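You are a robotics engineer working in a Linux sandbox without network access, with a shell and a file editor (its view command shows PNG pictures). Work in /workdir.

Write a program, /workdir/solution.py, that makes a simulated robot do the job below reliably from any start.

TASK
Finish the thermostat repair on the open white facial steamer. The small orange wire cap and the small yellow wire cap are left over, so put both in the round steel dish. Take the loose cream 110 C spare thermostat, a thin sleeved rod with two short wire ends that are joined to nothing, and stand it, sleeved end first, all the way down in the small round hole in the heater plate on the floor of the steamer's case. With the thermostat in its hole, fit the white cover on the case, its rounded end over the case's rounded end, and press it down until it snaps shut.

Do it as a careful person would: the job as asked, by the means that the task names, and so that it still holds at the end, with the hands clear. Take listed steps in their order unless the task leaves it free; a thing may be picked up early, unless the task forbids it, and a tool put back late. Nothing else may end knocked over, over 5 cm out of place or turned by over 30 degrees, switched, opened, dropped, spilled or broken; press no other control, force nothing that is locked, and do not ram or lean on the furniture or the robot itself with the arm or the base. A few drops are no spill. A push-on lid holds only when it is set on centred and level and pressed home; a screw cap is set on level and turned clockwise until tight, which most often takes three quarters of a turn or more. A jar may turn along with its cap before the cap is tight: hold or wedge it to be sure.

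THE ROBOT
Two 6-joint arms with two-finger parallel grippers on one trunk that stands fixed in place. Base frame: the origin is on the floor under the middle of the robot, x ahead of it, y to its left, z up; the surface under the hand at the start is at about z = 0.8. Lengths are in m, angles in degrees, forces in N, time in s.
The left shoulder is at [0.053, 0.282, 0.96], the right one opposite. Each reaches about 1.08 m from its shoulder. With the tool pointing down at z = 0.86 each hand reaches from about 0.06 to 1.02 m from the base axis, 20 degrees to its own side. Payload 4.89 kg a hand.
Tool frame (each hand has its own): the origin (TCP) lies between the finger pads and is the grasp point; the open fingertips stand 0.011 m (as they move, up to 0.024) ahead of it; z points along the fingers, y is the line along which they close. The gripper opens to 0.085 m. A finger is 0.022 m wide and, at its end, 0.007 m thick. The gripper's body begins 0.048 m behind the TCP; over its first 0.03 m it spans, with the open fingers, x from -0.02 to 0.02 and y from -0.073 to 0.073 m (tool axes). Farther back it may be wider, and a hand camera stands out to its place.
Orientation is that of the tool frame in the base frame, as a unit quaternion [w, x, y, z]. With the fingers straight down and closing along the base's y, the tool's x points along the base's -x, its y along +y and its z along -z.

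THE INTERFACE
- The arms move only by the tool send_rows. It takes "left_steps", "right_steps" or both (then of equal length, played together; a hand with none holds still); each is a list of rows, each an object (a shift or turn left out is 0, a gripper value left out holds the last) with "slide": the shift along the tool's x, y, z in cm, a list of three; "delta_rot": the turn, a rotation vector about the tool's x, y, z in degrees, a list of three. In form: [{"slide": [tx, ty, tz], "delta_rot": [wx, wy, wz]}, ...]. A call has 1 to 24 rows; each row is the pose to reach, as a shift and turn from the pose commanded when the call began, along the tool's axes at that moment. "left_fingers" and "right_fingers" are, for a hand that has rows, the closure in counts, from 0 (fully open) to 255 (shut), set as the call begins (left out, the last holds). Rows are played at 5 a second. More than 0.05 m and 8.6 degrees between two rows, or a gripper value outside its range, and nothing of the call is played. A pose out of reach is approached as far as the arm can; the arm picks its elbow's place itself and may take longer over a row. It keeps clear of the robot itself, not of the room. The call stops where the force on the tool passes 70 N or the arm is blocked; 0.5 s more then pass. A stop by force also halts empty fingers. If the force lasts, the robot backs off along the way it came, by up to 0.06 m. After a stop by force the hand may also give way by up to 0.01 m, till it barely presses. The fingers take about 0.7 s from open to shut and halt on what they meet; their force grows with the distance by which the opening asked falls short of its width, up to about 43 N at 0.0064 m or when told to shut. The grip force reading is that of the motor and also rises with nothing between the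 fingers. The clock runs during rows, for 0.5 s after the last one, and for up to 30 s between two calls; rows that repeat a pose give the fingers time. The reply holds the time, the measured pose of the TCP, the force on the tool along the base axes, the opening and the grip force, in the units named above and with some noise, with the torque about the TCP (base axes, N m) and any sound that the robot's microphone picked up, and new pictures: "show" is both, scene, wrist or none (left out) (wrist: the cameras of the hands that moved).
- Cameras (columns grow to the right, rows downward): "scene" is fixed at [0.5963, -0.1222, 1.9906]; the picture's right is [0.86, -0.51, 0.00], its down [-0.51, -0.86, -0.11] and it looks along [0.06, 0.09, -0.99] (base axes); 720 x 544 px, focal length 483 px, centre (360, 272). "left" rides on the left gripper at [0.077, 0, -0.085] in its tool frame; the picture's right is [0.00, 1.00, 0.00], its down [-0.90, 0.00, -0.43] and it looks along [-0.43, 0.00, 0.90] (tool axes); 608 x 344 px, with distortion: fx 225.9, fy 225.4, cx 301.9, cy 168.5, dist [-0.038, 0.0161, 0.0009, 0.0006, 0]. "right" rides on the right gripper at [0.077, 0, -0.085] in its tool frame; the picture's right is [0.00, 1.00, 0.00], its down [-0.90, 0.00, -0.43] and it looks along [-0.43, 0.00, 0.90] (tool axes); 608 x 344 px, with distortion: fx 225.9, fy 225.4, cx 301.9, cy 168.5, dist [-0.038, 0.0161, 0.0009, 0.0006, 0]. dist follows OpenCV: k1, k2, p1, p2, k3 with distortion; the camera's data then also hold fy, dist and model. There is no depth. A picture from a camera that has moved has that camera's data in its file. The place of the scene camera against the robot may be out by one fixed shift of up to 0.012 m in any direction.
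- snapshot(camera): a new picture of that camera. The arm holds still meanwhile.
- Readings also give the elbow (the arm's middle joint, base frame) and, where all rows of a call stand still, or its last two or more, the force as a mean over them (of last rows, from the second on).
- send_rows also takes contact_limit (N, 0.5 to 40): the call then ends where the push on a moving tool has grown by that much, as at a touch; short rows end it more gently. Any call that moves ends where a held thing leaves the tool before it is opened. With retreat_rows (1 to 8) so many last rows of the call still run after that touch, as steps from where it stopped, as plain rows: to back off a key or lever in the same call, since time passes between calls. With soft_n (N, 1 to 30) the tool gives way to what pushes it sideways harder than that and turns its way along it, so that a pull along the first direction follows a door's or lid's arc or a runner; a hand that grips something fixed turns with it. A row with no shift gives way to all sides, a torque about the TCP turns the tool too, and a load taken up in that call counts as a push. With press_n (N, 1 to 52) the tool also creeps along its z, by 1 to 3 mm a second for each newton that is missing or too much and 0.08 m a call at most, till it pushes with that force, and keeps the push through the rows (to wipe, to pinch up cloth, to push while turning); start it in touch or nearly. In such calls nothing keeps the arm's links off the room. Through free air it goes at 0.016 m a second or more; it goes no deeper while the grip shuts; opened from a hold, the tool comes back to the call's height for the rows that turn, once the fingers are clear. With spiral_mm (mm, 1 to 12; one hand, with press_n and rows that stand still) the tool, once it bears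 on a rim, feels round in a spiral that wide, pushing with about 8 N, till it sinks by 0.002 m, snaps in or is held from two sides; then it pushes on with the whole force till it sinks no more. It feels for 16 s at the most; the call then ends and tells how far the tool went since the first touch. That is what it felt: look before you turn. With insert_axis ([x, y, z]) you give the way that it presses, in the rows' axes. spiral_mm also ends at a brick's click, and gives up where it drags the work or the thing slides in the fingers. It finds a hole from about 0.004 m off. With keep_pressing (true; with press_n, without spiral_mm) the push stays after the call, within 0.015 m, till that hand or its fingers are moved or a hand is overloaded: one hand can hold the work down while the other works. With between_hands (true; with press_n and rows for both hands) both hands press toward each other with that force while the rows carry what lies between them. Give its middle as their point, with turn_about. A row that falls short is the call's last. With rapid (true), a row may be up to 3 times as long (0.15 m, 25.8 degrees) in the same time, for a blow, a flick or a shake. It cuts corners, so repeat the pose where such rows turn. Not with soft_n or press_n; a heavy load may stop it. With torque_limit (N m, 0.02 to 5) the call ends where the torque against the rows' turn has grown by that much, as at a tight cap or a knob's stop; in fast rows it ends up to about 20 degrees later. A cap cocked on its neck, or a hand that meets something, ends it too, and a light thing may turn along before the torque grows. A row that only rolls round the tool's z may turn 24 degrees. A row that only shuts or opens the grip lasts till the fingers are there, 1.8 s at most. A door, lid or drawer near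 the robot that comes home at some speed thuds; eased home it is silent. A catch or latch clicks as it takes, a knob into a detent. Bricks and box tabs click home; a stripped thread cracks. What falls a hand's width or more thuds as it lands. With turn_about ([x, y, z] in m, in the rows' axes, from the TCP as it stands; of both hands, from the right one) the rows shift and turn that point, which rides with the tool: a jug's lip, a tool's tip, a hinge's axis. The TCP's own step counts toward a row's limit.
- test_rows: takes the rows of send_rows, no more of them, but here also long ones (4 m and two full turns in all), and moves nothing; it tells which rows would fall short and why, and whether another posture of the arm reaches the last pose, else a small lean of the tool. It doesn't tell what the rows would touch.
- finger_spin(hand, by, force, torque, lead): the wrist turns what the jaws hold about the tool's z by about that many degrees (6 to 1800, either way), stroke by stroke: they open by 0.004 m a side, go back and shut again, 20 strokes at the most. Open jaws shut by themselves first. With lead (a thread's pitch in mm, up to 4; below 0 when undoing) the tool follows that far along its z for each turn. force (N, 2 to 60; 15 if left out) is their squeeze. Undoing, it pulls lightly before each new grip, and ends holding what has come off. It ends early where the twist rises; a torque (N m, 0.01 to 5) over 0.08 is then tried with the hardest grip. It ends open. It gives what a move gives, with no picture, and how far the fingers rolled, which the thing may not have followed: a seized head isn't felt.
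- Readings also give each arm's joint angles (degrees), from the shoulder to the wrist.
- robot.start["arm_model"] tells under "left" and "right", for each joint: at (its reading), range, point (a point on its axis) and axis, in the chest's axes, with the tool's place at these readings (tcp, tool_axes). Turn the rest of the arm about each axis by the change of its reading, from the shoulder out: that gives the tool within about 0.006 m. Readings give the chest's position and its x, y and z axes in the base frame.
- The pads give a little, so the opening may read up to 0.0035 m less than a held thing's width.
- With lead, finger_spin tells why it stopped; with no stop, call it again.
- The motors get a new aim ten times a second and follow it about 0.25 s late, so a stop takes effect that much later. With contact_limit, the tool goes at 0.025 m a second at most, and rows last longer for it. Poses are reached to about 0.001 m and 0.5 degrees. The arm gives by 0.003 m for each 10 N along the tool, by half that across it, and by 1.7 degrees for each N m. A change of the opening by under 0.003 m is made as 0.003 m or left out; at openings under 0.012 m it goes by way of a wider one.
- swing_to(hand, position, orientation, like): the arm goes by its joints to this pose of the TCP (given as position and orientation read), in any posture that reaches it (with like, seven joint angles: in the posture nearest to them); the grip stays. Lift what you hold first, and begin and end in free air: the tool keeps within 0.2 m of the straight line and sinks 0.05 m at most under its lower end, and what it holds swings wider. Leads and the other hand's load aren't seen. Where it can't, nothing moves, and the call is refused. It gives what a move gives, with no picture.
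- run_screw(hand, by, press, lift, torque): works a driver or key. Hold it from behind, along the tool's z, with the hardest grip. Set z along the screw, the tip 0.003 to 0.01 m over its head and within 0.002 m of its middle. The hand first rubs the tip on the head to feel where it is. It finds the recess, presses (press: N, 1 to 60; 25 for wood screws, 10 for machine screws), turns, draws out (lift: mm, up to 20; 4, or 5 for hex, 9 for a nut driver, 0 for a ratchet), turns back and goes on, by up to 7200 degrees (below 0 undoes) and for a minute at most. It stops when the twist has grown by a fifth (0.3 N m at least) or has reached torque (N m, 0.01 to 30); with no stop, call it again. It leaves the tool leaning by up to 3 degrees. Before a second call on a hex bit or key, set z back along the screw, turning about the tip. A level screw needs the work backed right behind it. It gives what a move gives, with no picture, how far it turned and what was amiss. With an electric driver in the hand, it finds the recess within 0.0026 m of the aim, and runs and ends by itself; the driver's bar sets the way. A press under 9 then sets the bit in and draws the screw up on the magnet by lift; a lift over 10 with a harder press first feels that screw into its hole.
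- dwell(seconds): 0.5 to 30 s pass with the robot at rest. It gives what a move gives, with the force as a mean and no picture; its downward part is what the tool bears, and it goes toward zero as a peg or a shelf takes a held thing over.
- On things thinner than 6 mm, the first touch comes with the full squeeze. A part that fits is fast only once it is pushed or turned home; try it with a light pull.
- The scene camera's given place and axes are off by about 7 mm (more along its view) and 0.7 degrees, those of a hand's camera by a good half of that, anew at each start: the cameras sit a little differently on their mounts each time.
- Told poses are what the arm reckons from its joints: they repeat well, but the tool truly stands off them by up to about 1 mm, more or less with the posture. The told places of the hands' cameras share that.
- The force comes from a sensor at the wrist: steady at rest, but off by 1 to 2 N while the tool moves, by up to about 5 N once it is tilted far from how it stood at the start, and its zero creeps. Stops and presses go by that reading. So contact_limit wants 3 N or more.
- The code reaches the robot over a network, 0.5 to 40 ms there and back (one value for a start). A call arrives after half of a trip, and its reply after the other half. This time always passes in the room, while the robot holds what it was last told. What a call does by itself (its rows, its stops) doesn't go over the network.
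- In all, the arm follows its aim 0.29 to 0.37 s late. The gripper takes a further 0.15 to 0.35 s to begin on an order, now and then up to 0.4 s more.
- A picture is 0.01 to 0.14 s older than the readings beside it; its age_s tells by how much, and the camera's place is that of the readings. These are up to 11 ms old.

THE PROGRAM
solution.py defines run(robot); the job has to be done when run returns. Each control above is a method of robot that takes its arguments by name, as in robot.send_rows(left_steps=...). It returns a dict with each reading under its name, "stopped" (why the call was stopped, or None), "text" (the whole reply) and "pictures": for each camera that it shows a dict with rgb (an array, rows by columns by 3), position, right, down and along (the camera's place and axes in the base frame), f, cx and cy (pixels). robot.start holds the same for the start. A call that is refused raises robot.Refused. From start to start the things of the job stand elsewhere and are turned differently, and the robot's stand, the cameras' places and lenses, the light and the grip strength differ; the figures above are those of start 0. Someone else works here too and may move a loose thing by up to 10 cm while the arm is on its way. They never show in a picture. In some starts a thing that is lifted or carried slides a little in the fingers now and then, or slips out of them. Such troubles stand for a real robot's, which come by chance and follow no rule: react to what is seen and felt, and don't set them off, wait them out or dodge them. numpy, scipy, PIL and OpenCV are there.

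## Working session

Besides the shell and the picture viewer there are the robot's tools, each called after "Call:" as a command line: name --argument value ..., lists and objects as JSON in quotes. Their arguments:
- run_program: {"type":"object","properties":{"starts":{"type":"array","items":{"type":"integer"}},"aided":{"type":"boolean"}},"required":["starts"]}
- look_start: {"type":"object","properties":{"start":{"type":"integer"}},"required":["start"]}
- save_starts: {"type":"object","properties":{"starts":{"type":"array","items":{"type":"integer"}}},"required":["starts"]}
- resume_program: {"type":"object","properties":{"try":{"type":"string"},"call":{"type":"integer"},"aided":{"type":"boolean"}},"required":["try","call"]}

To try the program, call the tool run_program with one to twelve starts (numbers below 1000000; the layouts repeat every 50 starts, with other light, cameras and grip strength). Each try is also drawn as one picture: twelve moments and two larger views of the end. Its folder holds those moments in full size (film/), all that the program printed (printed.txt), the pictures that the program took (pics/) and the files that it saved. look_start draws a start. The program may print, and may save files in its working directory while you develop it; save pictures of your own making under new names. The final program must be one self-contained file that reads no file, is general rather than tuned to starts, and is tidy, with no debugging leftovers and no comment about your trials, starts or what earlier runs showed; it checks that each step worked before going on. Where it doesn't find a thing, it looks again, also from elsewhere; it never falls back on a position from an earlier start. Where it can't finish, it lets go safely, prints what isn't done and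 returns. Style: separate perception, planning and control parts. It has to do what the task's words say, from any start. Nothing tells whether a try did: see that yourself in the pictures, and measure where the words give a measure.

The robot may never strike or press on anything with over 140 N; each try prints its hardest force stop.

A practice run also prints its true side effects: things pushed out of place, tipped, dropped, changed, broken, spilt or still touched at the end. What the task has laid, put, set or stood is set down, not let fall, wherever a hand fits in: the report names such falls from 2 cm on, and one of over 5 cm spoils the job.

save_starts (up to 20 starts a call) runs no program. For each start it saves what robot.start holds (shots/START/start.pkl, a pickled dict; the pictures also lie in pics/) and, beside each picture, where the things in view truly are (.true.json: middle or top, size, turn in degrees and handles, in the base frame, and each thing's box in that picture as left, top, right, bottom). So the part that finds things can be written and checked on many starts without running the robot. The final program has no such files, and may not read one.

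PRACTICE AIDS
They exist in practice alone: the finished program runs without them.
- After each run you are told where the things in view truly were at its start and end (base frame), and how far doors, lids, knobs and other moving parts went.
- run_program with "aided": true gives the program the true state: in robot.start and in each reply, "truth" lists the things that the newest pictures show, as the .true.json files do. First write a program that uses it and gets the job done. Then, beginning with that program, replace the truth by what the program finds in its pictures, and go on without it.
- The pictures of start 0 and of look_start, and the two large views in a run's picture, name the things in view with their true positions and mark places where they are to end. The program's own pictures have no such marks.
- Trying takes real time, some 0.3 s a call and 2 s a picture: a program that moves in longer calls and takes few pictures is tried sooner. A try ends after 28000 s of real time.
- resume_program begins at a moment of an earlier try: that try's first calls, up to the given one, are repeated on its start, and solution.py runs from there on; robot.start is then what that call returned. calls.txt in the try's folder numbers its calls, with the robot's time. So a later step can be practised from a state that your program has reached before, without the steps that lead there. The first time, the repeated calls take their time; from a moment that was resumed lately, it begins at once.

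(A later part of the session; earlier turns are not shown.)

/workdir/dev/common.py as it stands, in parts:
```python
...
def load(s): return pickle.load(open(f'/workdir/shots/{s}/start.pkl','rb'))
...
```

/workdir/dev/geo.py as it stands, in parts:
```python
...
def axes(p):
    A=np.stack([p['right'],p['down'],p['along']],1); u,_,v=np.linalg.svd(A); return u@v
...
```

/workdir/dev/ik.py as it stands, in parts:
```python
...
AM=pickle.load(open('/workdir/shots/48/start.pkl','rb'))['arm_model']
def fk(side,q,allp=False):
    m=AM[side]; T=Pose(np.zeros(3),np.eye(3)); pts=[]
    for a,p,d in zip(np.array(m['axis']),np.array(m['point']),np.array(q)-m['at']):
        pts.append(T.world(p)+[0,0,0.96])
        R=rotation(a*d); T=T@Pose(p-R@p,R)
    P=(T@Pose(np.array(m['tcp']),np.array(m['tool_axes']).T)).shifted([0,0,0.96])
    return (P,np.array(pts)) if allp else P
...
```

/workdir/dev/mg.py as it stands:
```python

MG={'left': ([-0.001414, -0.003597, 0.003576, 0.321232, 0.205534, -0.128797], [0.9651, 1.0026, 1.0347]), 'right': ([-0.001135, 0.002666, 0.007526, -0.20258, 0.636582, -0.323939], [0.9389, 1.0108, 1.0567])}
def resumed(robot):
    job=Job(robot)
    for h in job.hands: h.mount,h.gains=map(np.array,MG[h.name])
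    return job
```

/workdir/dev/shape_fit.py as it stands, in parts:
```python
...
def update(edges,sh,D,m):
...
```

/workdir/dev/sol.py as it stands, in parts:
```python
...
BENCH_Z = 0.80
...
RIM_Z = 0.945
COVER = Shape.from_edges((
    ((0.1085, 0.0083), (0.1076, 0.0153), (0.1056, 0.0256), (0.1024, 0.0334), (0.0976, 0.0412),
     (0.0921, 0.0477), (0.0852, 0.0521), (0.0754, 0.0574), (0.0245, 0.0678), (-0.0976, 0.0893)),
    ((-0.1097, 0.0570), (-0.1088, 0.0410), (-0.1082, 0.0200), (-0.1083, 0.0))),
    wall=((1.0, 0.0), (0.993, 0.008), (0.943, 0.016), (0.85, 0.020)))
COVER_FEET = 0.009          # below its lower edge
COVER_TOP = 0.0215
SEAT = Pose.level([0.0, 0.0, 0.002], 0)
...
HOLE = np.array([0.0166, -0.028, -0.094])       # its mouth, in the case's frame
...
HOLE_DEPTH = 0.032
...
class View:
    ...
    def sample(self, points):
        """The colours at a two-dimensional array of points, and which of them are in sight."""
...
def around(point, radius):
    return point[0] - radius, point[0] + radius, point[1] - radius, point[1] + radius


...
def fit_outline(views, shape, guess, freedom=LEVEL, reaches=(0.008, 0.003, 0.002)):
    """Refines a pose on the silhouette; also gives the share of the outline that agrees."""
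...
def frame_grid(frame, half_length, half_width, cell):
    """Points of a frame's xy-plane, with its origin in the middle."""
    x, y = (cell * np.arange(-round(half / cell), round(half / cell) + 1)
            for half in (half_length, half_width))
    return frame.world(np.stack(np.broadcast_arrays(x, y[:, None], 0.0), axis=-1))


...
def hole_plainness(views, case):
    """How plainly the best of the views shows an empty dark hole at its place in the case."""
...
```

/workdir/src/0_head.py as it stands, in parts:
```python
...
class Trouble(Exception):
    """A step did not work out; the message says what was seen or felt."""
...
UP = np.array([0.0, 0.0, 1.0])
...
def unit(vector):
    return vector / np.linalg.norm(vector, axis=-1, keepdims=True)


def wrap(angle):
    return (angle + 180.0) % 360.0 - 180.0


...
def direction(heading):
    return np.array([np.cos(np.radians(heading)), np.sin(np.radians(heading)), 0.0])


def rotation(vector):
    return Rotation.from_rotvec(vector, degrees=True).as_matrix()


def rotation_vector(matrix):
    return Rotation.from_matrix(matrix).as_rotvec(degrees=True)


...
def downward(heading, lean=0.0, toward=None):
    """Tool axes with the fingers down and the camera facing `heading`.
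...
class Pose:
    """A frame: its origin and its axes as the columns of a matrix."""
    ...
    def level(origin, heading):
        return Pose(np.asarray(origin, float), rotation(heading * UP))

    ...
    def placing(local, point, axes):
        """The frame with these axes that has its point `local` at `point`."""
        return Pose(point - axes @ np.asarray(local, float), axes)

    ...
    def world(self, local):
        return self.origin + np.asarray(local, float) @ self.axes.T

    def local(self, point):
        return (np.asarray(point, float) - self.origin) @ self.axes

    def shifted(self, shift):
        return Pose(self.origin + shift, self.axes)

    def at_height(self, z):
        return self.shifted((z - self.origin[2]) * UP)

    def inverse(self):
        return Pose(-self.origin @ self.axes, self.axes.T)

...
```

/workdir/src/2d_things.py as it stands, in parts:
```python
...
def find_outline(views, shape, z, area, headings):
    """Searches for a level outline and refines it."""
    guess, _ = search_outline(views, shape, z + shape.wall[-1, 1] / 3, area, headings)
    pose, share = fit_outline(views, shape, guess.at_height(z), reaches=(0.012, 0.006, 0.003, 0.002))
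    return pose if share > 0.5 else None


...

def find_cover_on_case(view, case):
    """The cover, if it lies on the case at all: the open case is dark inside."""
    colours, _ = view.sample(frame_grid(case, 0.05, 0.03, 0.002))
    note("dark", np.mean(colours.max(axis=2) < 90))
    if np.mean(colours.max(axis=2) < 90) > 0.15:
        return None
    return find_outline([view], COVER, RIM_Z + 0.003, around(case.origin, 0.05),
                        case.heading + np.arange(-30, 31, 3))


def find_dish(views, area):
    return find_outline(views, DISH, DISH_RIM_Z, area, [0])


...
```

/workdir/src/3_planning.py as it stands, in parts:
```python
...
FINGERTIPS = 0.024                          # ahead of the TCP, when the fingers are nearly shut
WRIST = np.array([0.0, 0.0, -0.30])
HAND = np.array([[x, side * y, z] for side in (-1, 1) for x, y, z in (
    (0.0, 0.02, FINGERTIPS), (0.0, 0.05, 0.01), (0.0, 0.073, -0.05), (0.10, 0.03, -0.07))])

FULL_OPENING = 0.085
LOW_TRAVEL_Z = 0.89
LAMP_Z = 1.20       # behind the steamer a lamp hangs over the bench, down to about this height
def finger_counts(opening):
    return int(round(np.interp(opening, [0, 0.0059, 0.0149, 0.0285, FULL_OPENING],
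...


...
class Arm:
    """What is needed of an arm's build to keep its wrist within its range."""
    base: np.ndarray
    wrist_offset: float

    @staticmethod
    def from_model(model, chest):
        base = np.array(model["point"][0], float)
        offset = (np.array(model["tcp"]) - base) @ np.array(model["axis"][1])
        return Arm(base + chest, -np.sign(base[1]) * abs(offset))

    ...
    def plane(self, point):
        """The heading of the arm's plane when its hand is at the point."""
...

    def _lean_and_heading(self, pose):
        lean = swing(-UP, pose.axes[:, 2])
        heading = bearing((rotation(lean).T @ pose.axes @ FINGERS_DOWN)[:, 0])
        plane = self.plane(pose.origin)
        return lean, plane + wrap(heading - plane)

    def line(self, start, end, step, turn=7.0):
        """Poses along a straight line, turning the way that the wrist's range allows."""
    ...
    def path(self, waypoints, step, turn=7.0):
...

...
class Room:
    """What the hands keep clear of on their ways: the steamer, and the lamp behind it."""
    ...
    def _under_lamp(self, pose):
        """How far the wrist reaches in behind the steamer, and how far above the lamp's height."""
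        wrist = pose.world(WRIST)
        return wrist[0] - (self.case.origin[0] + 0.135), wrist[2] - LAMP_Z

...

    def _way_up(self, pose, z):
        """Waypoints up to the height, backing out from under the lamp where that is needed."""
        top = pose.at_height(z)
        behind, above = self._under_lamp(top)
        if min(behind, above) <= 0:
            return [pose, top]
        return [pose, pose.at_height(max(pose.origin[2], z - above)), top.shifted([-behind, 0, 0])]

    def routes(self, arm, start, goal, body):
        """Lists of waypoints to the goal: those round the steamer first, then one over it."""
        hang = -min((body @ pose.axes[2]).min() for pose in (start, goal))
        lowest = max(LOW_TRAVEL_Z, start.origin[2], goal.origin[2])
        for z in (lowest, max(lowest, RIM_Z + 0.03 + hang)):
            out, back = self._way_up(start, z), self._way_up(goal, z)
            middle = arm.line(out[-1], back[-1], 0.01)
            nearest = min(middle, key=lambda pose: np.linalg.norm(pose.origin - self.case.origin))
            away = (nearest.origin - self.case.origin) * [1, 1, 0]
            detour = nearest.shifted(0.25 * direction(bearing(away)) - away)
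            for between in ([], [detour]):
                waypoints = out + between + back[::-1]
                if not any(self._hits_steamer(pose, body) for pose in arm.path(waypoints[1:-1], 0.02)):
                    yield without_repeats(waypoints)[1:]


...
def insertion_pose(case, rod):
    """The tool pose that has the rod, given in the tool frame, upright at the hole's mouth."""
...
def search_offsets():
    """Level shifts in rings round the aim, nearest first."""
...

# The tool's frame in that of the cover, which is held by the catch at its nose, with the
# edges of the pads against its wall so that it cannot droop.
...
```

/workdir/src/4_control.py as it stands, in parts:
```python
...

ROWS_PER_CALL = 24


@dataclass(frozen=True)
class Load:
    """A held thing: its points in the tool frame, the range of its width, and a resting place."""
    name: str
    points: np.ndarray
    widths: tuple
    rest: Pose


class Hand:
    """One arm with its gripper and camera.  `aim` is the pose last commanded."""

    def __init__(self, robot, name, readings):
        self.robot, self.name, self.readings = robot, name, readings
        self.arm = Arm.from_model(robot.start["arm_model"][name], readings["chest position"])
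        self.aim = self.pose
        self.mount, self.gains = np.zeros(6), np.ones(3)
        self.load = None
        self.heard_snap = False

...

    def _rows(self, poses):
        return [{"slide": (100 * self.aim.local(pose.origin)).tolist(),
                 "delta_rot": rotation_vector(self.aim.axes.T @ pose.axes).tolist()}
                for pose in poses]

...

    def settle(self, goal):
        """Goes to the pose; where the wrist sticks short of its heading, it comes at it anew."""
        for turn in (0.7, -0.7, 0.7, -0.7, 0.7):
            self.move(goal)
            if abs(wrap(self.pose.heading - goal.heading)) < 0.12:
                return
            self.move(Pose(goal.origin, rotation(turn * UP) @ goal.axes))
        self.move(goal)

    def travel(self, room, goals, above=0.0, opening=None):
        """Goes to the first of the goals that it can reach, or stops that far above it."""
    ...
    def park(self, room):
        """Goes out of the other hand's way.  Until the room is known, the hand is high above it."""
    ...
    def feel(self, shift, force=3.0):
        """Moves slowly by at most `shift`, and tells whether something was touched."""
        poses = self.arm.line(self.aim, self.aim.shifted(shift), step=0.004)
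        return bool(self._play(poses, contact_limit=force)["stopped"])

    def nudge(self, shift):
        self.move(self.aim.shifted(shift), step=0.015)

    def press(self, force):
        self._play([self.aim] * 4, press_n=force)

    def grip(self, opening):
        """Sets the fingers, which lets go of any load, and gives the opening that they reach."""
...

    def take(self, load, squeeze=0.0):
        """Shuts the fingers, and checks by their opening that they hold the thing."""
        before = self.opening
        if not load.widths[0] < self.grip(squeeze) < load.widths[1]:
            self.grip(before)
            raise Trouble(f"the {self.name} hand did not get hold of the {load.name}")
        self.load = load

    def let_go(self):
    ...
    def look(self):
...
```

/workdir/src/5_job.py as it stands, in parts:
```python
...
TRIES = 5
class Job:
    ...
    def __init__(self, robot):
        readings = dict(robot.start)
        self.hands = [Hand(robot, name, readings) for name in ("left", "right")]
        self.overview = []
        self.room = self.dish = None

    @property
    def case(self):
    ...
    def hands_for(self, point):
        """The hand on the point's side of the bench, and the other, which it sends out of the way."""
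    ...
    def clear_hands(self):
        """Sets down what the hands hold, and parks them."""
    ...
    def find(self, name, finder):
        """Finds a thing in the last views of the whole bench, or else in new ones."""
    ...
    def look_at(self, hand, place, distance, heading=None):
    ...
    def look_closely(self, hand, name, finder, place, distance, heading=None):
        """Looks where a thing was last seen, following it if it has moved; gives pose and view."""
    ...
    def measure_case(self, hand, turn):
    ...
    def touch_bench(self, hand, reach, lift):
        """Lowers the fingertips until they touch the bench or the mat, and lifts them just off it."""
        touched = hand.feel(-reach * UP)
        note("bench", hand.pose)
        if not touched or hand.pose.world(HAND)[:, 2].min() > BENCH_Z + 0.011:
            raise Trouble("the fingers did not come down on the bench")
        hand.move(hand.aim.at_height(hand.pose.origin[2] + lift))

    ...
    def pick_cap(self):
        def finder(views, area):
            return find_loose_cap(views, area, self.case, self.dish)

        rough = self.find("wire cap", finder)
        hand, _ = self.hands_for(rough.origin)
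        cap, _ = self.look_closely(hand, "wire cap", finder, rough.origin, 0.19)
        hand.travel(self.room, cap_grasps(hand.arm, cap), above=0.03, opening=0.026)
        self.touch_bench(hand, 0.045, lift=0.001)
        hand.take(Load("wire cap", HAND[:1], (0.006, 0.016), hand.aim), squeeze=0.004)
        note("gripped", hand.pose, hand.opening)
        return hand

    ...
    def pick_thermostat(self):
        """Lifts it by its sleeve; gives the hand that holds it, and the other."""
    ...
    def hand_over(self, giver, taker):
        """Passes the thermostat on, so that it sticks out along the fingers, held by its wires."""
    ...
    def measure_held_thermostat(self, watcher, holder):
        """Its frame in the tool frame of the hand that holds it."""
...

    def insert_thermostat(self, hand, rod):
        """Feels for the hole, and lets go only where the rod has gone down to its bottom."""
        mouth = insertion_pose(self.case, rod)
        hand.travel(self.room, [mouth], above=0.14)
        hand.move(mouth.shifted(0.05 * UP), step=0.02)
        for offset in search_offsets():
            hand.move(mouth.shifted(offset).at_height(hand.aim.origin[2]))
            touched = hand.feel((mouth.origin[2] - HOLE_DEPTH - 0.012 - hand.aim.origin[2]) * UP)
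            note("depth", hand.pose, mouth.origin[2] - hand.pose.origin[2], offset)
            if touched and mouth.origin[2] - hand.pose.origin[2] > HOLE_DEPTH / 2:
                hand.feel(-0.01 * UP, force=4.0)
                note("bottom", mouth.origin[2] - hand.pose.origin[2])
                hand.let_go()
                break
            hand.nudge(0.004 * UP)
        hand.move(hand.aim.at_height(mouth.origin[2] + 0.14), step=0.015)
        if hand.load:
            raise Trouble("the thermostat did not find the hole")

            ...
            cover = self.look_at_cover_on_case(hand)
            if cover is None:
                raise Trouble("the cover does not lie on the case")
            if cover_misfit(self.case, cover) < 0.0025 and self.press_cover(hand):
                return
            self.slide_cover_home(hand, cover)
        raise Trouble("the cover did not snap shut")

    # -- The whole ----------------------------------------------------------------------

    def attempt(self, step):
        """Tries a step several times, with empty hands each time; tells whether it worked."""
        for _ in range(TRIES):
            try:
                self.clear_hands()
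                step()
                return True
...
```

```bash
cd /workdir && cp -r src src_old4 && python3 - <<'EOF'
import re
def sub(f,a,b,n=1):
    s=open(f).read(); assert s.count(a)>=1,(f,a); open(f,'w').write(s.replace(a,b,n))
f='src/0_head.py'
sub(f,'''    def inverse(self):
''','''    def toward(self, other, share):
        turn = rotation_vector(other.axes @ self.axes.T)
        return Pose(self.origin + share * (other.origin - self.origin), rotation(share * turn) @ self.axes)

    def inverse(self):
''')
f='src/3_planning.py'
sub(f,'''WRIST = np.array([0.0, 0.0, -0.30])
''','''FINGER_CORNERS = np.array([[0.011, 0.0, FINGERTIPS], [-0.011, 0.0, FINGERTIPS]])
WRIST = np.array([0.0, 0.0, -0.242])        # where the last two axes of the arm meet
''')
sub(f,'''FULL_OPENING = 0.085
''','''WRIST_LINK = 0.10
WRIST_RADIUS = 0.055
ARM_REACH = 0.81    # of upper arm and forearm, with the elbow still a little bent

FULL_OPENING = 0.085
''')
sub(f,'"""What is needed of an arm\'s build to keep its wrist within its range."""','"""What is needed of an arm\'s build to keep its elbow and wrist within their ranges."""')
sub(f,'''    def _lean_and_heading(self, pose):
''','''    def overreach(self, pose):
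        """The level shift by which the pose lies beyond the arm's reach."""
        wrist = pose.world(WRIST)
        outward = direction(self.plane(wrist))
        link = WRIST_LINK * unit(np.cross(pose.axes[:, 2], np.cross(UP, outward)))
        span = wrist - link - self.base
        return outward * max(0.0, span @ outward - np.sqrt(max(0.0, ARM_REACH ** 2 - span[2] ** 2)))

    def reaches(self, pose):
        return np.linalg.norm(self.overreach(pose)) < 0.001

    def _lean_and_heading(self, pose):
''')
sub(f,"wrist[2] - LAMP_Z","wrist[2] + WRIST_RADIUS - LAMP_Z")
sub(f,'''    def _way_up(self, pose, z):
        """Waypoints up to the height, backing out from under the lamp where that is needed."""
        top = pose.at_height(z)
        behind, above = self._under_lamp(top)
        if min(behind, above) <= 0:
            return [pose, top]
        return [pose, pose.at_height(max(pose.origin[2], z - above)), top.shifted([-behind, 0, 0])]
''','''    def _way_up(self, arm, pose, z):
        """Waypoints up to the height, backing out from under the lamp where that is needed."""
        way = [pose.at_height(z)]
        behind, above = self._under_lamp(way[0])
        if min(behind, above) > 0:
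            way = [pose.at_height(max(pose.origin[2], z - above)), way[0].shifted([-behind, 0, 0])]
        return [pose] + [waypoint.shifted(-arm.overreach(waypoint)) for waypoint in way]
''')
sub(f,"self._way_up(start, z), self._way_up(goal, z)","self._way_up(arm, start, z), self._way_up(arm, goal, z)")
s=open(f).read()
i=s.index("# The tool's frame in that of the cover, which is held by the catch")
s=s[:i]+'''# The cover is too wide for one hand, and droops from its small catch.  So it is only slid by
# the catch, and is carried between the open fingertips of both hands, which lean toward its
# ends.  These are the frames of the tools in that of the cover.
AT_CATCH = Pose(np.array([0.1184, 0.0, FINGERTIPS - COVER_FEET]), downward(180))
AT_NOSE = Pose.placing([0.011, 0, 0.022], [0.1060, 0, 0.0035], downward(0, -33))
AT_REAR = Pose.placing([0.011, 0, 0.021], [-0.1075, 0, 0.0035], downward(180, -33))
END_OPENINGS = (0.04, 0.05)
CARRY_Z = RIM_Z + COVER_FEET + 0.02


def beside_catch(cover):
    """The tool pose from which the open fingers slide in on either side of the catch."""
    return cover @ AT_CATCH.shifted([0.0055, 0, 0])


def beside_ends(cover, gap, height=0.0):
    """The tool poses that stand off the cover's nose and off its rear by the gap."""
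    return cover @ AT_NOSE.shifted([gap, 0, height]), cover @ AT_REAR.shifted([-gap, 0, height])


def alongside(case, cover):
    """The place for the cover on its side of the steamer, near enough for both hands."""
    side = np.sign(case.local(cover.origin)[1])
    return (case @ Pose.level([-0.197, 0.171 * side, 0], -2 * side)).at_height(BENCH_Z + COVER_FEET)


def drawing_route(cover, place):
    """Tool poses that slide the cover into line with the place, and then along that line.

    The nose is lifted a little on the way, so that it rides over the edge of a mat.
    """
    heel = np.array([COVER.points[:, 0].min(), 0, -COVER_FEET])
    nose_up = Pose.placing(heel, heel, rotation([0, -2.0, 0]))
    in_line = place.shifted(min(0.0, place.local(cover.origin)[0]) * place.axes[:, 0])
    return [pose @ nose_up @ AT_CATCH for pose in (cover, in_line, place)]


def carrying_route(cover, case):
    """Poses of the cover: up beside the steamer, across, and down to just over the rim."""
    seat = case @ SEAT
    return [cover.shifted(0.03 * cover.axes[:, 0]).at_height(CARRY_Z), seat.at_height(CARRY_Z),
            seat.at_height(RIM_Z + COVER_FEET + 0.004)]


def cover_misfit(place, cover):
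    """How far the cover's outline lies from the place at most, seen from above."""
    return np.linalg.norm((cover.world(COVER.points) - place.world(COVER.points))[:, :2], axis=1).max()


def pressing_poses(arm, case):
    """Tool poses with the shut fingertips on the middle of the seated cover."""
    middle = (case @ SEAT).world([-0.013, 0, COVER_TOP])
    return [Pose.placing([0, 0, FINGERTIPS], middle, downward(heading))
            for heading in (case.heading - 90, arm.plane(middle))]


'''
open(f,'w').write(s)

f='src/4_control.py'
s=open(f).read()
i=s.index("    def _rows(self, poses):"); j=s.index("    def settle(self, goal):")
s=s[:i]+'''    def rows(self, poses):
        return [{"slide": (100 * self.aim.local(pose.origin)).tolist(),
                 "delta_rot": rotation_vector(self.aim.axes.T @ pose.axes).tolist()}
                for pose in poses]

    def take_in(self, reply, poses):
        """Notes what came of playing the poses.  After a stop the aim lies on the way to them."""
        self.readings.update(reply)
        self.heard_snap |= "snap" in str(reply.get("heard"))
        way = self.arm.path([self.aim, *poses], step=0.0003, turn=0.1) if reply["stopped"] else poses[-1:]
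        body = self.pose.world(HAND)
        self.aim = min(way, key=lambda pose: np.linalg.norm(pose.world(HAND) - body))
        if self.load and self.opening < self.load.widths[0]:
            lost, self.load = self.load, None
            raise Trouble(f"the {lost.name} slipped out of the {self.name} hand")

    def _play(self, poses, opening=None, **options):
        if opening is not None:
            options[self.name + "_fingers"] = finger_counts(opening)
        return play({self: poses}, **options)

    def can_follow(self, waypoints):
        if not all(map(self.arm.reaches, waypoints)):
            return False
        poses = self.arm.path([self.aim, *waypoints], step=0.25, turn=45)
        try:
            reply = self.robot.test_rows(**{self.name + "_steps": self.rows(poses)})
        except self.robot.Refused:
            return False
        return not any("fall short" in key for key in reply)

    def move(self, goal, step=0.04, opening=None):
        """Goes straight to the pose through free air, and backs off from anything that it meets."""
        start, step = self.aim, min(step, 0.025) if self.load else step
        for still_settling in (True, False, False, False):
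            if self._play(self.arm.line(self.aim, goal, step) + [goal], opening):
                self.aim = self.pose
                raise Trouble(f"the {self.name} hand was stopped: {self.readings['stopped']}")
            if np.linalg.norm(self.readings[self.name + "_ft_force"]) > FREE_FORCE:
                self._play(self.arm.line(self.aim, start, 0.01)[:4])
                raise Trouble(f"the {self.name} hand met something")
            turned = np.linalg.norm(rotation_vector(self.pose.axes @ goal.axes.T)) > 1.0
            if not turned and np.linalg.norm(self.pose.origin - goal.origin) < 0.0013:
                return
            if not still_settling:
                self.aim = self.pose if turned else Pose(self.pose.origin, goal.axes)
        raise Trouble(f"the {self.name} hand fell short of its goal")

'''+s[j:]
s=s.replace('''ROWS_PER_CALL = 24

''','''ROWS_PER_CALL = 24
FREE_FORCE = 15.0       # the most that the wrist's sensor reads when nothing is in the way
SQUEEZE = 14.0


def play(paths, **options):
    """Plays a list of poses for one hand or for each, and tells whether that was stopped."""
    robot = next(iter(paths)).robot
    for first in range(0, max(map(len, paths.values())), ROWS_PER_CALL):
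        parts = {hand: poses[first:first + ROWS_PER_CALL] for hand, poses in paths.items()}
        rows = {hand.name + "_steps": hand.rows(part) for hand, part in parts.items()}
        try:
            reply = robot.send_rows(**rows, **options)
        except robot.Refused as refusal:
            raise Trouble(f"a move was refused: {refusal}") from refusal
        for hand, part in parts.items():
            hand.take_in(reply, part)
        if reply["stopped"]:
            return True
    return False

''',1)
s=s.replace('''        poses = self.arm.line(self.aim, self.aim.shifted(shift), step=0.004)
        return bool(self._play(poses, contact_limit=force)["stopped"])
''','''        poses = self.arm.line(self.aim, self.aim.shifted(shift), step=0.004)
        return self._play(poses, contact_limit=force)

    def creep(self, goal):
        """Goes slowly to the pose where room is tight, and stops at a touch."""
        if self._play(self.arm.line(self.aim, goal, step=0.005, turn=1.5), contact_limit=7.0):
            raise Trouble(f"the {self.name} hand was stopped: {self.readings['stopped']}")
''',1)
s=s.replace('''    def take(self, load, squeeze=0.0):
        """Shuts the fingers, and checks by their opening that they hold the thing."""
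        before = self.opening
        if not load.widths[0] < self.grip(squeeze) < load.widths[1]:
            self.grip(before)
            raise Trouble(f"the {self.name} hand did not get hold of the {load.name}")
        self.load = load
''','''    def pinch(self, name, widths, opening=0.0):
        """Shuts the fingers, and checks by their opening that they hold the thing."""
        before = self.opening
        if not widths[0] < self.grip(opening) < widths[1]:
            self.grip(before)
            raise Trouble(f"the {self.name} hand did not get hold of the {name}")

    def take(self, load, opening=0.0):
        self.pinch(load.name, load.widths, opening)
        self.load = load
''',1)
s=s.rstrip('\n')+'''


class Pair:
    """The two hands, carrying a thing between them."""

    def __init__(self, front, back):
        self.hands = front, back

    @property
    def span(self):
        return np.linalg.norm(self.hands[0].pose.origin - self.hands[1].pose.origin)

    @property
    def pose(self):
        """The frame midway between the hands, with x toward the front one."""
        front, back = (hand.pose for hand in self.hands)
        x = unit(front.origin - back.origin)
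        z = unit(np.cross(x, front.axes[:, 1] - back.axes[:, 1]))
        return Pose((front.origin + back.origin) / 2, np.column_stack([x, np.cross(z, x), z]))

    def _paths(self, frames):
        grasps = {hand: self.pose.inverse() @ hand.aim for hand in self.hands}
        return {hand: [frame @ grasp for frame in frames] for hand, grasp in grasps.items()}

    def _line(self, goal, step):
        start = self.pose
        count = int(np.linalg.norm(goal.origin - start.origin) / step) + 1
        return [start.toward(goal, k / count) for k in range(1, count + 1)]

    def can_follow(self, frames):
        return all(hand.can_follow(poses) for hand, poses in self._paths(frames).items())

    def spread(self, distance):
        """Moves the hands apart by the distance, or together."""
        shift = distance / 2 * self.pose.axes[:, 0]
        play({hand: [hand.aim.shifted(sign * share * shift) for share in (0.25, 0.5, 0.75, 1)]
              for hand, sign in zip(self.hands, (1, -1))})

    def take(self, span):
        """Closes in until the thing, which is expected to keep the hands that far apart, is held."""
        self.spread(span + 0.002 - self.span)
        play({hand: [hand.aim] * 8 for hand in self.hands}, between_hands=True, press_n=SQUEEZE)
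        if abs(self.span - span) > 0.005:
            raise Trouble("the hands did not get hold of what they should carry")

    def carry(self, goal):
        span = self.span
        paths = self._paths(self._line(goal, 0.012) + [goal])
        if play(paths, between_hands=True, press_n=SQUEEZE) or self.span < span - 0.004:
            raise Trouble("the hands lost their hold on the way")

    def set_down(self, reach):
        """Sinks by at most the reach, until the thing is borne."""
        play(self._paths(self._line(self.pose.shifted(-reach * UP), 0.002)), contact_limit=3.0)

    def let_go(self):
        self.spread(0.026)


'''
open(f,'w').write(s)

f='src/5_job.py'
sub(f,'''        self.room = self.dish = None
''','''        self.room = self.dish = None
        self.thermostat_stood = self.cover_laid = False
''')
sub(f,"hand.pose.world(HAND)[:, 2].min() > BENCH_Z + 0.011","hand.pose.world(FINGER_CORNERS)[:, 2].min() > BENCH_Z + 0.010")
sub(f,"squeeze=0.004","opening=0.004")
s=open(f).read()
i=s.index("    def insert_thermostat(self, hand, rod):"); j=s.index("    # -- The whole ---")
s=s[:i]+'''    def sink_thermostat(self, hand, mouth):
        """Lowers it until it sinks no more, and gives the depth of its tip under the mouth."""
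        depth = -np.inf
        for force in (3.0, 4.0, 4.0, 4.0):
            before = depth
            if not hand.feel((mouth.origin[2] - HOLE_DEPTH - 0.012 - hand.aim.origin[2]) * UP, force):
                raise Trouble("the thermostat met nothing where the hole should be")
            depth = mouth.origin[2] - hand.pose.origin[2]
            note("depth", hand.pose, depth)
            if not 0.004 < depth < HOLE_DEPTH - 0.003 or depth < before + 0.001:
                break
        return depth

    def insert_thermostat(self, hand, rod):
        """Feels for the hole, and lets go only where the rod has gone down to its bottom."""
        mouth = insertion_pose(self.case, rod)
        hand.travel(self.room, [mouth], above=0.14)
        try:
            hand.move(mouth.shifted(0.05 * UP), step=0.02)
            for offset in search_offsets():
                hand.move(mouth.shifted(offset).at_height(hand.aim.origin[2]))
                if self.sink_thermostat(hand, mouth) > HOLE_DEPTH - 0.006:
                    hand.let_go()
                    self.thermostat_stood = True
                    return
                hand.move(hand.aim.at_height(max(mouth.origin[2], hand.aim.origin[2]) + 0.004), step=0.015)
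            raise Trouble("the thermostat did not find the hole")
        finally:
            hand.move(hand.aim.at_height(mouth.origin[2] + 0.14), step=0.015)

    def fit_thermostat(self):
        if not self.thermostat_stood:
            giver, taker = self.pick_thermostat()
            self.hand_over(giver, taker)
            rod = self.measure_held_thermostat(giver, taker)
            giver.park(self.room)
            self.measure_case(taker, -79)
            self.insert_thermostat(taker, rod)
        view = self.measure_case(self.hands_for(self.case.world(HOLE))[0], -140)
        note("plain", hole_plainness([view], self.case))
        if hole_plainness([view], self.case) > 0.5:
            self.thermostat_stood = False
            raise Trouble("the hole still looks empty")

    # -- The cover ----------------------------------------------------------------------

    def slide_cover(self, hand, cover, route):
        """From beside the catch, moves in to the cover's wall, shuts, and follows the route."""
        try:
            hand.move(hand.aim.shifted(-0.008 * cover.axes[:, 0]), step=0.003)
            hand.pinch("cover", (0.008, 0.012))
            note("gripped", hand.pose, hand.opening)
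            for pose in route:
                hand.creep(pose)
            hand.settle(route[-1])
            hand.feel(-0.008 * UP)
            note("slid", hand.pose, hand.opening)
        finally:
            hand.grip(0.025)
            hand.nudge(0.08 * UP)

    def draw_cover_alongside(self):
        """Slides it over the bench to where both hands reach it, and gives that place."""
        rough = self.find("cover", find_cover)
        hand, _ = self.hands_for(rough.origin)
        cover, _ = self.look_closely(hand, "cover", find_cover, rough.origin, 0.22, rough.heading - 90)
        place = alongside(self.case, cover)
        if cover_misfit(place, cover) > 0.005:
            hand.travel(self.room, [beside_catch(cover)], above=0.04, opening=0.022)
            self.touch_bench(hand, 0.05, lift=0.0005)
            self.overview = []
            self.slide_cover(hand, cover, drawing_route(cover, place))
            hand.move((place @ AT_CATCH).shifted(-0.1 * place.axes[:, 0]).at_height(CARRY_Z + 0.03))
        return place

    def reach_for_ends(self, pair, place):
        """Brings the hands down at the ends of the cover, if it still lies at the place."""
        for hand, pose, opening in reversed(list(zip(pair.hands, beside_ends(place, 0.04, 0.17), END_OPENINGS))):
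            hand.travel(self.room, [pose], opening=opening)
        cover = measure_cover([hand.look() for hand in pair.hands], place)
        note("staged", place, cover, cover and rotation_vector(place.axes.T @ cover.axes).round(1), truth(pair.hands[0].robot, "cover"))
        if cover is None or cover_misfit(place, cover) > 0.008:
            raise Trouble("the cover is not where it was drawn to")
        cover = Pose.level(cover.origin, cover.heading)
        for hand, pose in zip(pair.hands, beside_ends(cover, 0.01, 0.015)):
            hand.creep(pose)
            self.touch_bench(hand, 0.025, lift=0.0005)
        return cover

    def carry_cover(self, pair, cover):
        """Lifts it, sees how it is held, and sets it on the case."""
        pair.take(np.linalg.norm(AT_NOSE.origin - AT_REAR.origin))
        note("span", pair.span, pair.pose)
        pair.carry(pair.pose.shifted(0.02 * UP))
        cover = measure_cover([hand.look() for hand in pair.hands], cover.shifted(0.02 * UP))
        note("held", cover, cover and pair.pose.inverse() @ cover, cover and rotation_vector(pair.pose.axes.T @ cover.axes).round(2), truth(pair.hands[0].robot, "cover"))
        route = cover and [pose @ cover.inverse() @ pair.pose for pose in carrying_route(cover, self.case)]
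        if not route or not pair.can_follow(route):
            pair.set_down(0.025)
            raise Trouble("the cover cannot be carried as it is held")
        for pose in route + route[-1:]:
            pair.carry(pose)
            note("carried", pair.span, (pair.pose.origin - pose.origin).round(4), wrap(pair.pose.heading - pose.heading), truth(pair.hands[0].robot, "cover"))
        pair.set_down(COVER_FEET + 0.002)
        note("laid", pair.span, (pair.pose.origin - pose.origin).round(4), pair.hands[0].readings["left_ft_force"], pair.hands[0].readings["right_ft_force"], truth(pair.hands[0].robot, "cover"))
        self.cover_laid = True

    def lay_cover(self, nose_hand, rear_hand):
        self.measure_case(nose_hand, -90)
        pair = Pair(nose_hand, rear_hand)
        place = self.draw_cover_alongside()
        try:
            self.carry_cover(pair, self.reach_for_ends(pair, place))
        finally:
            pair.let_go()
            for hand in pair.hands:
                hand.move(hand.aim.at_height(max(hand.aim.origin[2] + 0.03, CARRY_Z + 0.02)), step=0.02)

    def look_at_cover_on_case(self, hand):
        for turn in (0, 50, -50):
            view = self.look_at(hand, self.case.origin, 0.22, self.case.heading - 90 + turn)
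            if looks_open(view, self.case):
                self.cover_laid = False
                break
            cover = find_cover_on_case(view, self.case)
            note("seat", cover and self.case.inverse() @ cover, cover and cover_misfit(self.case, cover), truth(hand.robot, "cover"))
            if cover is not None:
                return cover
        raise Trouble("the cover is not to be seen on the case")

    def slide_cover_home(self, hand, cover):
        """Takes the cover by its catch where it lies askew on the rim, and slides it into its seat."""
        z = RIM_Z + FINGERTIPS + 0.001
        hand.travel(self.room, [beside_catch(cover).at_height(z)], above=0.04, opening=0.018)
        if hand.feel(-0.04 * UP):
            hand.move(hand.aim.at_height(hand.pose.origin[2] + 0.001))
        self.slide_cover(hand, cover, [(self.case @ AT_CATCH).at_height(hand.aim.origin[2] + 0.001)])

    def press_cover(self, hand):
        """Presses on it with growing force, if it lies low enough, until it snaps."""
        top = hand.travel(self.room, pressing_poses(hand.arm, self.case), above=0.03, opening=0.0)
        hand.heard_snap = False
        hand.feel(-0.036 * UP)
        note("top", hand.pose.origin[2] - top.origin[2])
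        if abs(hand.pose.origin[2] - top.origin[2]) < 0.005:
            for force in (20, 32, 42, 52):
                if not hand.heard_snap:
                    hand.press(force)
        hand.move(top.shifted(0.04 * UP), step=0.015)
        return hand.heard_snap

    def fit_cover(self):
        hand, other = self.hands_for(self.case.world(AT_CATCH.origin))
        if not self.cover_laid:
            self.lay_cover(hand, other)
            other.park(self.room)
        for _ in range(TRIES):
            cover = self.look_at_cover_on_case(hand)
            if cover_misfit(self.case, cover) < 0.0025 and self.press_cover(hand):
                return
            self.slide_cover_home(hand, cover)
        raise Trouble("the cover did not snap shut")

'''+s[j:]
open(f,'w').write(s)

f='src/2d_things.py'
s=open(f).read()
i=s.index("def find_cover_on_case"); j=s.index("def find_dish")
s=s[:i]+'''def measure_cover(views, guess):
    """The cover near a guessed pose, which may also be a little higher, lower or tilted."""
    cover, share = fit_outline(views, COVER, guess, freedom=(0.02, 0.02, 0.003, 1.0, 1.5, 10.0))
    note("share", share)
    return cover if share > 0.5 else None


def looks_open(view, case):
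    """Whether the dark inside of the case is to be seen."""
    colours, _ = view.sample(frame_grid(case, 0.05, 0.03, 0.002))
    note("dark", np.mean(colours.max(axis=2) < 90))
    return np.mean(colours.max(axis=2) < 90) > 0.15


def find_cover_on_case(view, case):
    return find_outline([view], COVER, RIM_Z + 0.003, around(case.origin, 0.05),
                        case.heading + np.arange(-30, 31, 3))


'''+s[j:]
open(f,'w').write(s)
EOF
cat > dev/trace.py <<'EOF'

import pickle as _pk, time as _tm
np.set_printoptions(precision=4, suppress=True, linewidth=200)
_R={}
def note(tag,*a):
    out=[]
    for x in a:
        if isinstance(x,Pose): out.append(f"{x.origin.round(4).tolist()} h{x.heading:.2f}")
        elif isinstance(x,(float,np.floating)): out.append(f"{x:.4f}")
        else: out.append(str(x))
    print(f"[{_R.get('rd',{}).get('clock',0):.0f} p{_R.get('n',0)-1}]",tag,*out,flush=True)
_look=Hand.look; _init=Hand.__init__; _play0=play
def _init2(s,robot,name,rd): _init(s,robot,name,rd); _R['rd']=rd; _R['aided']='truth' in rd
def _look2(s):
    v=_look(s); n=_R.get('n',0); _R['n']=n+1
    _pk.dump(dict(rgb=v.rgb,free=v.free,camera=(v.camera.origin,v.camera.axes),lens=v.lens,dist=v.distortion,hand=s.name,tool=(s.pose.origin,s.pose.axes),width=s.opening,mount=s.mount,gains=s.gains,truth=s.readings.get('truth')),open(f'p{n}.pkl','wb'))
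    return v
def play(paths,**k):
    a0={s:s.aim for s in paths}
    try: return _play0(paths,**k)
    finally:
      for s,poses in paths.items():
        r=s.readings
        if (r.get('stopped') and not (k.get('contact_limit') and 'as much as was asked' in r['stopped'])) or r.get('heard'): note('   !',s.name,r.get('stopped'),r.get('heard'),s.pose,s.opening)
        e=s.pose.origin-poses[-1].origin
        if r.get('stopped'):
            d=unit(poses[-1].origin-a0[s].origin+1e-9); e=e-d*(e@d)
        if np.linalg.norm(e)>(0.0015 if len(poses)<3 else 0.006) and len(paths)==1 and not k.get('press_n'): note('   off',s.name,(e*1e3).round(1),s.pose,r[s.name+'_joint angles'],r[s.name+'_ft_force'],len(poses),k)
        r.pop('heard',None)
Hand.look=_look2; Hand.__init__=_init2
def truth(robot,name,cam='scene'):
    if not _R.get('aided'): return ''
    r=robot.snapshot(camera=cam)
    return [(t.get('centre'),t.get('yaw'),t.get('tilt'),t.get('foot_top_z')) for t in r.get('truth') or [] if name in t['name']]
EOF
cat > dev/x.py <<'EOF'

def run(robot):
    job=resumed(robot); L,R=job.hands
    job.room=Room(Pose.level([0.6458,0.0934,0.945],90.12))
    print(job.attempt(job.fit_cover)); job.clear_hands()
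EOF
./build.sh "dev/mg.py dev/x.py"; python3 - <<'EOF'
import sys; sys.path.insert(0,'/workdir/dev')
from ik import *
arm=Arm.from_model(AM['left'],np.array([0,0,0.96]))
for el in (5,15,25):
    P=fk('left',[15.5, 57.2, 0.0, el, 85.1, 62.1, 109.9]); print(el,P.origin,np.linalg.norm(arm.overreach(P)))
arm=Arm.from_model(AM['right'],np.array([0,0,0.96]))
for el in (5,15,25):
    P=fk('right',[15.5, 57.2, 0.0, el, 65.1, 112.1, 109.9]); print(el,P.origin,np.linalg.norm(arm.overreach(P)))
EOF
```

```text
5 [ 0.841 -0.053  1.215] 0.007174536476601379
15 [ 0.838 -0.052  1.124] 0.0
25 [ 0.819 -0.047  1.035] 0.0
5 [ 0.834 -0.161  1.154] 0.007292264588579679
15 [ 0.821 -0.164  1.075] 8.626318080295903e-05
25 [ 0.796 -0.171  1.   ] 0.0
```

Call:
resume_program --try "021_start4" --call 211 --aided true

```text
start 4: the program ran to its end; ended at 645 s after 299 calls; force stops 0; side effects: none; picture: runs/034_start4/film.png
truly, at the start (base frame, m): wire cap middle [0.894, 0.416, 0.81], turned 96.0 degrees; steel parts dish middle [0.341, 0.13, 0.821], turned 152.0 degrees; wire cap middle [0.902, 0.377, 0.81], turned 79.0 degrees; spare thermostat middle [0.401, -0.05, 0.804], turned 90.0 degrees; heater hole top [0.673, 0.11, 0.819], turned -90.0 degrees; facial steamer middle [0.645, 0.092, 0.875], turned -90.0 degrees; white switch lead middle [0.605, 0.163, 0.9]; steamer power switch middle [0.542, 0.131, 0.884], turned to -25.0 degrees (shut -25.0, open 25.0); red wire middle [0.646, 0.14, 0.884]; blue wire middle [0.661, 0.164, 0.871]; heat knob middle [0.546, 0.076, 0.889], turned to 35.0 degrees (shut -35.0, open 35.0); heater wire middle [0.663, 0.148, 0.857]; insulating tape middle [0.65, 0.435, 0.814], turned 50.0 degrees; thermostat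 lead middle [0.599, 0.12, 0.842]; red wire splice middle [0.655, 0.102, 0.882], turned 106.0 degrees; thermostat lead middle [0.614, 0.096, 0.861]
truly, at the end (base frame, m): wire cap middle [0.333, 0.115, 0.819], turned 64.0 degrees; steel parts dish middle [0.341, 0.13, 0.821], turned 152.0 degrees; wire cap middle [0.349, 0.145, 0.819], turned 64.0 degrees; spare thermostat middle [0.673, 0.109, 0.85], turned -169.0 degrees; heater hole top [0.673, 0.11, 0.819], turned -90.0 degrees; facial steamer middle [0.645, 0.092, 0.875], turned -90.0 degrees; steamer cord middle [0.544, 0.591, 0.807]; pliers middle [0.559, -0.418, 0.808], turned -15.0 degrees
truly, parts that move: steamer power switch turns from -25 (shut) to 25 (open) degrees: -25 at the start, -25 to -25 on the way, -25 at the end; heat knob turns from -35 (shut) to 35 (open) degrees: 35 at the start, 35 to 35 on the way, 35 at the end; soldering station dial turns from 0 (shut) to 270 (open) degrees: 0 at the start, 0 to 0 on the way, 0 at the end; steam nozzle turns from 0 (shut) to 90 (open) degrees: 0 at the start, 0 to 0 on the way, 0 at the end; work lamp switch turns from -25 (shut) to 25 (open) degrees: 25 at the start, 25 to 25 on the way, 25 at the end; arm set screw turns from 0 (shut) to 540 (open) degrees: 0 at the start, 0 to 0 on the way, 0 at the end; front strap screw turns from 0 (shut) to 540 (open) degrees: 0 at the start, 0 to 0 on the way, 0 at the end; rear strap screw turns from 0 (shut) to 540 (open) degrees: 0 at the start, 0 to 0 on the way, 0 at the end
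.0, 29.6, 81.4, 89.7, 11.4] [-0.2, 0.3, 0.0] 2 {'right_fingers': 0}
[550 p35] close cover [0.8163, -0.1037, 0.809] h91.41
[556 p35]    off right [-0.2  1.4 -0.6] [0.8386, -0.1167, 0.9934] h-178.53 [11.9, 45.2, 0.0, 50.7, 103.9, 89.6, 10.3] [-0.2, 0.4, 0.0] 2 {}
Trouble: the right hand has no way to its goal.
[561 p35]    off right [ 0.2 -1.7  0.1] [0.8127, -0.1198, 1.1501] h-178.53 [12.1, 42.7, 0.0, 32.0, 82.7, 89.6, 10.5] [-0.2, 0.2, 0.4] 2 {}
[567 p35]    off right [ 1.3 -0.3 -2.1] [0.3613, -0.5603, 1.1479] h-179.66 [-48.9, -25.8, 0.0, 108.9, 82.9, 89.8, -49.2] [0.2, 0.5, 0.0] 2 {}
[573 p35]    off left [-0.6 -0.7  1.4] [0.6749, 0.0928, 1.1514] h-179.77 [16.9, 27.3, 0.0, 54.6, 82.0, 90.1, 17.1] [-0.3, -0.3, 0.6] 2 {'left_fingers': 0}
[575 p36] close steamer [0.6449, 0.0935, 0.945] h90.01
[575 p36] found cover [0.8187, -0.1043, 0.809] h91.42
[582 p36]    off left [ 0.9 -0.1 -1.7] [0.3609, 0.5599, 1.1483] h-179.77 [-48.9, -26.0, 0.0, 108.9, 83.0, 89.8, -48.8] [-0.3, -0.2, 0.3] 2 {}
[588 p36]    off right [-1.3  0.7  2.1] [0.8114, -0.1071, 1.1521] h-178.40 [13.1, 43.6, 0.0, 30.0, 81.7, 89.8, 11.4] [-0.1, 0.9, 0.2] 2 {'right_fingers': 0}
[591 p37] close cover [0.8164, -0.1038, 0.809] h91.41
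Trouble: the right hand has no way to its goal.
[604 p37]    off right [ 1.  -1.2 -1.7] [0.361, -0.5612, 1.1483] h-179.89 [-49.0, -25.7, 0.0, 108.7, 82.8, 89.9, -49.1] [0.2, 0.4, 0.2] 2 {}
[610 p37]    off left [-0.8  0.2  1.4] [0.6749, 0.0937, 1.1514] h-179.77 [16.9, 27.2, 0.0, 54.7, 82.1, 90.1, 17.0] [-0.3, 0.0, 0.3] 2 {'left_fingers': 0}
[612 p38] close steamer [0.6449, 0.0935, 0.945] h90.01
[612 p38] found cover [0.8187, -0.1043, 0.809] h91.42
[622 p38]    off right [-1.1  0.8  2. ] [0.8116, -0.107, 1.152] h-178.41 [13.0, 43.7, 0.0, 29.9, 81.7, 89.6, 11.3] [0.1, 0.5, 0.4] 2 {'right_fingers': 0}
[626 p38]    off right [-0.   1.6  0.4] [0.8315, -0.1062, 0.9429] h-178.41 [12.7, 46.1, 0.0, 56.6, 110.8, 89.5, 11.1] [0.2, 0.5, 0.8] 2 {'right_fingers': 0}
[628 p39] close cover [0.8163, -0.1036, 0.809] h91.40
[631 p39]    off left [ 0.1 -0.2 -1.9] [0.3528, 0.5701, 1.1813] h-179.77 [-51.4, -25.6, 0.0, 103.8, 78.2, 89.8, -51.2] [-0.3, 0.3, -0.2] 2 {}
Trouble: the right hand has no way to its goal.
False
[638 p39]    off right [ 0.3 -1.7 -0.8] [0.813, -0.1198, 1.1492] h-178.41 [12.0, 42.6, 0.0, 32.4, 83.0, 89.4, 10.4] [-0.2, 0.6, 0.1] 2 {}
[644 p39]    off right [ 0.2 -0.7 -1.6] [0.3602, -0.5607, 1.1484] h180.00 [-49.2, -25.8, 0.0, 108.7, 82.6, 89.7, -49.2] [0.3, 0.7, 0.2] 2 {}
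```

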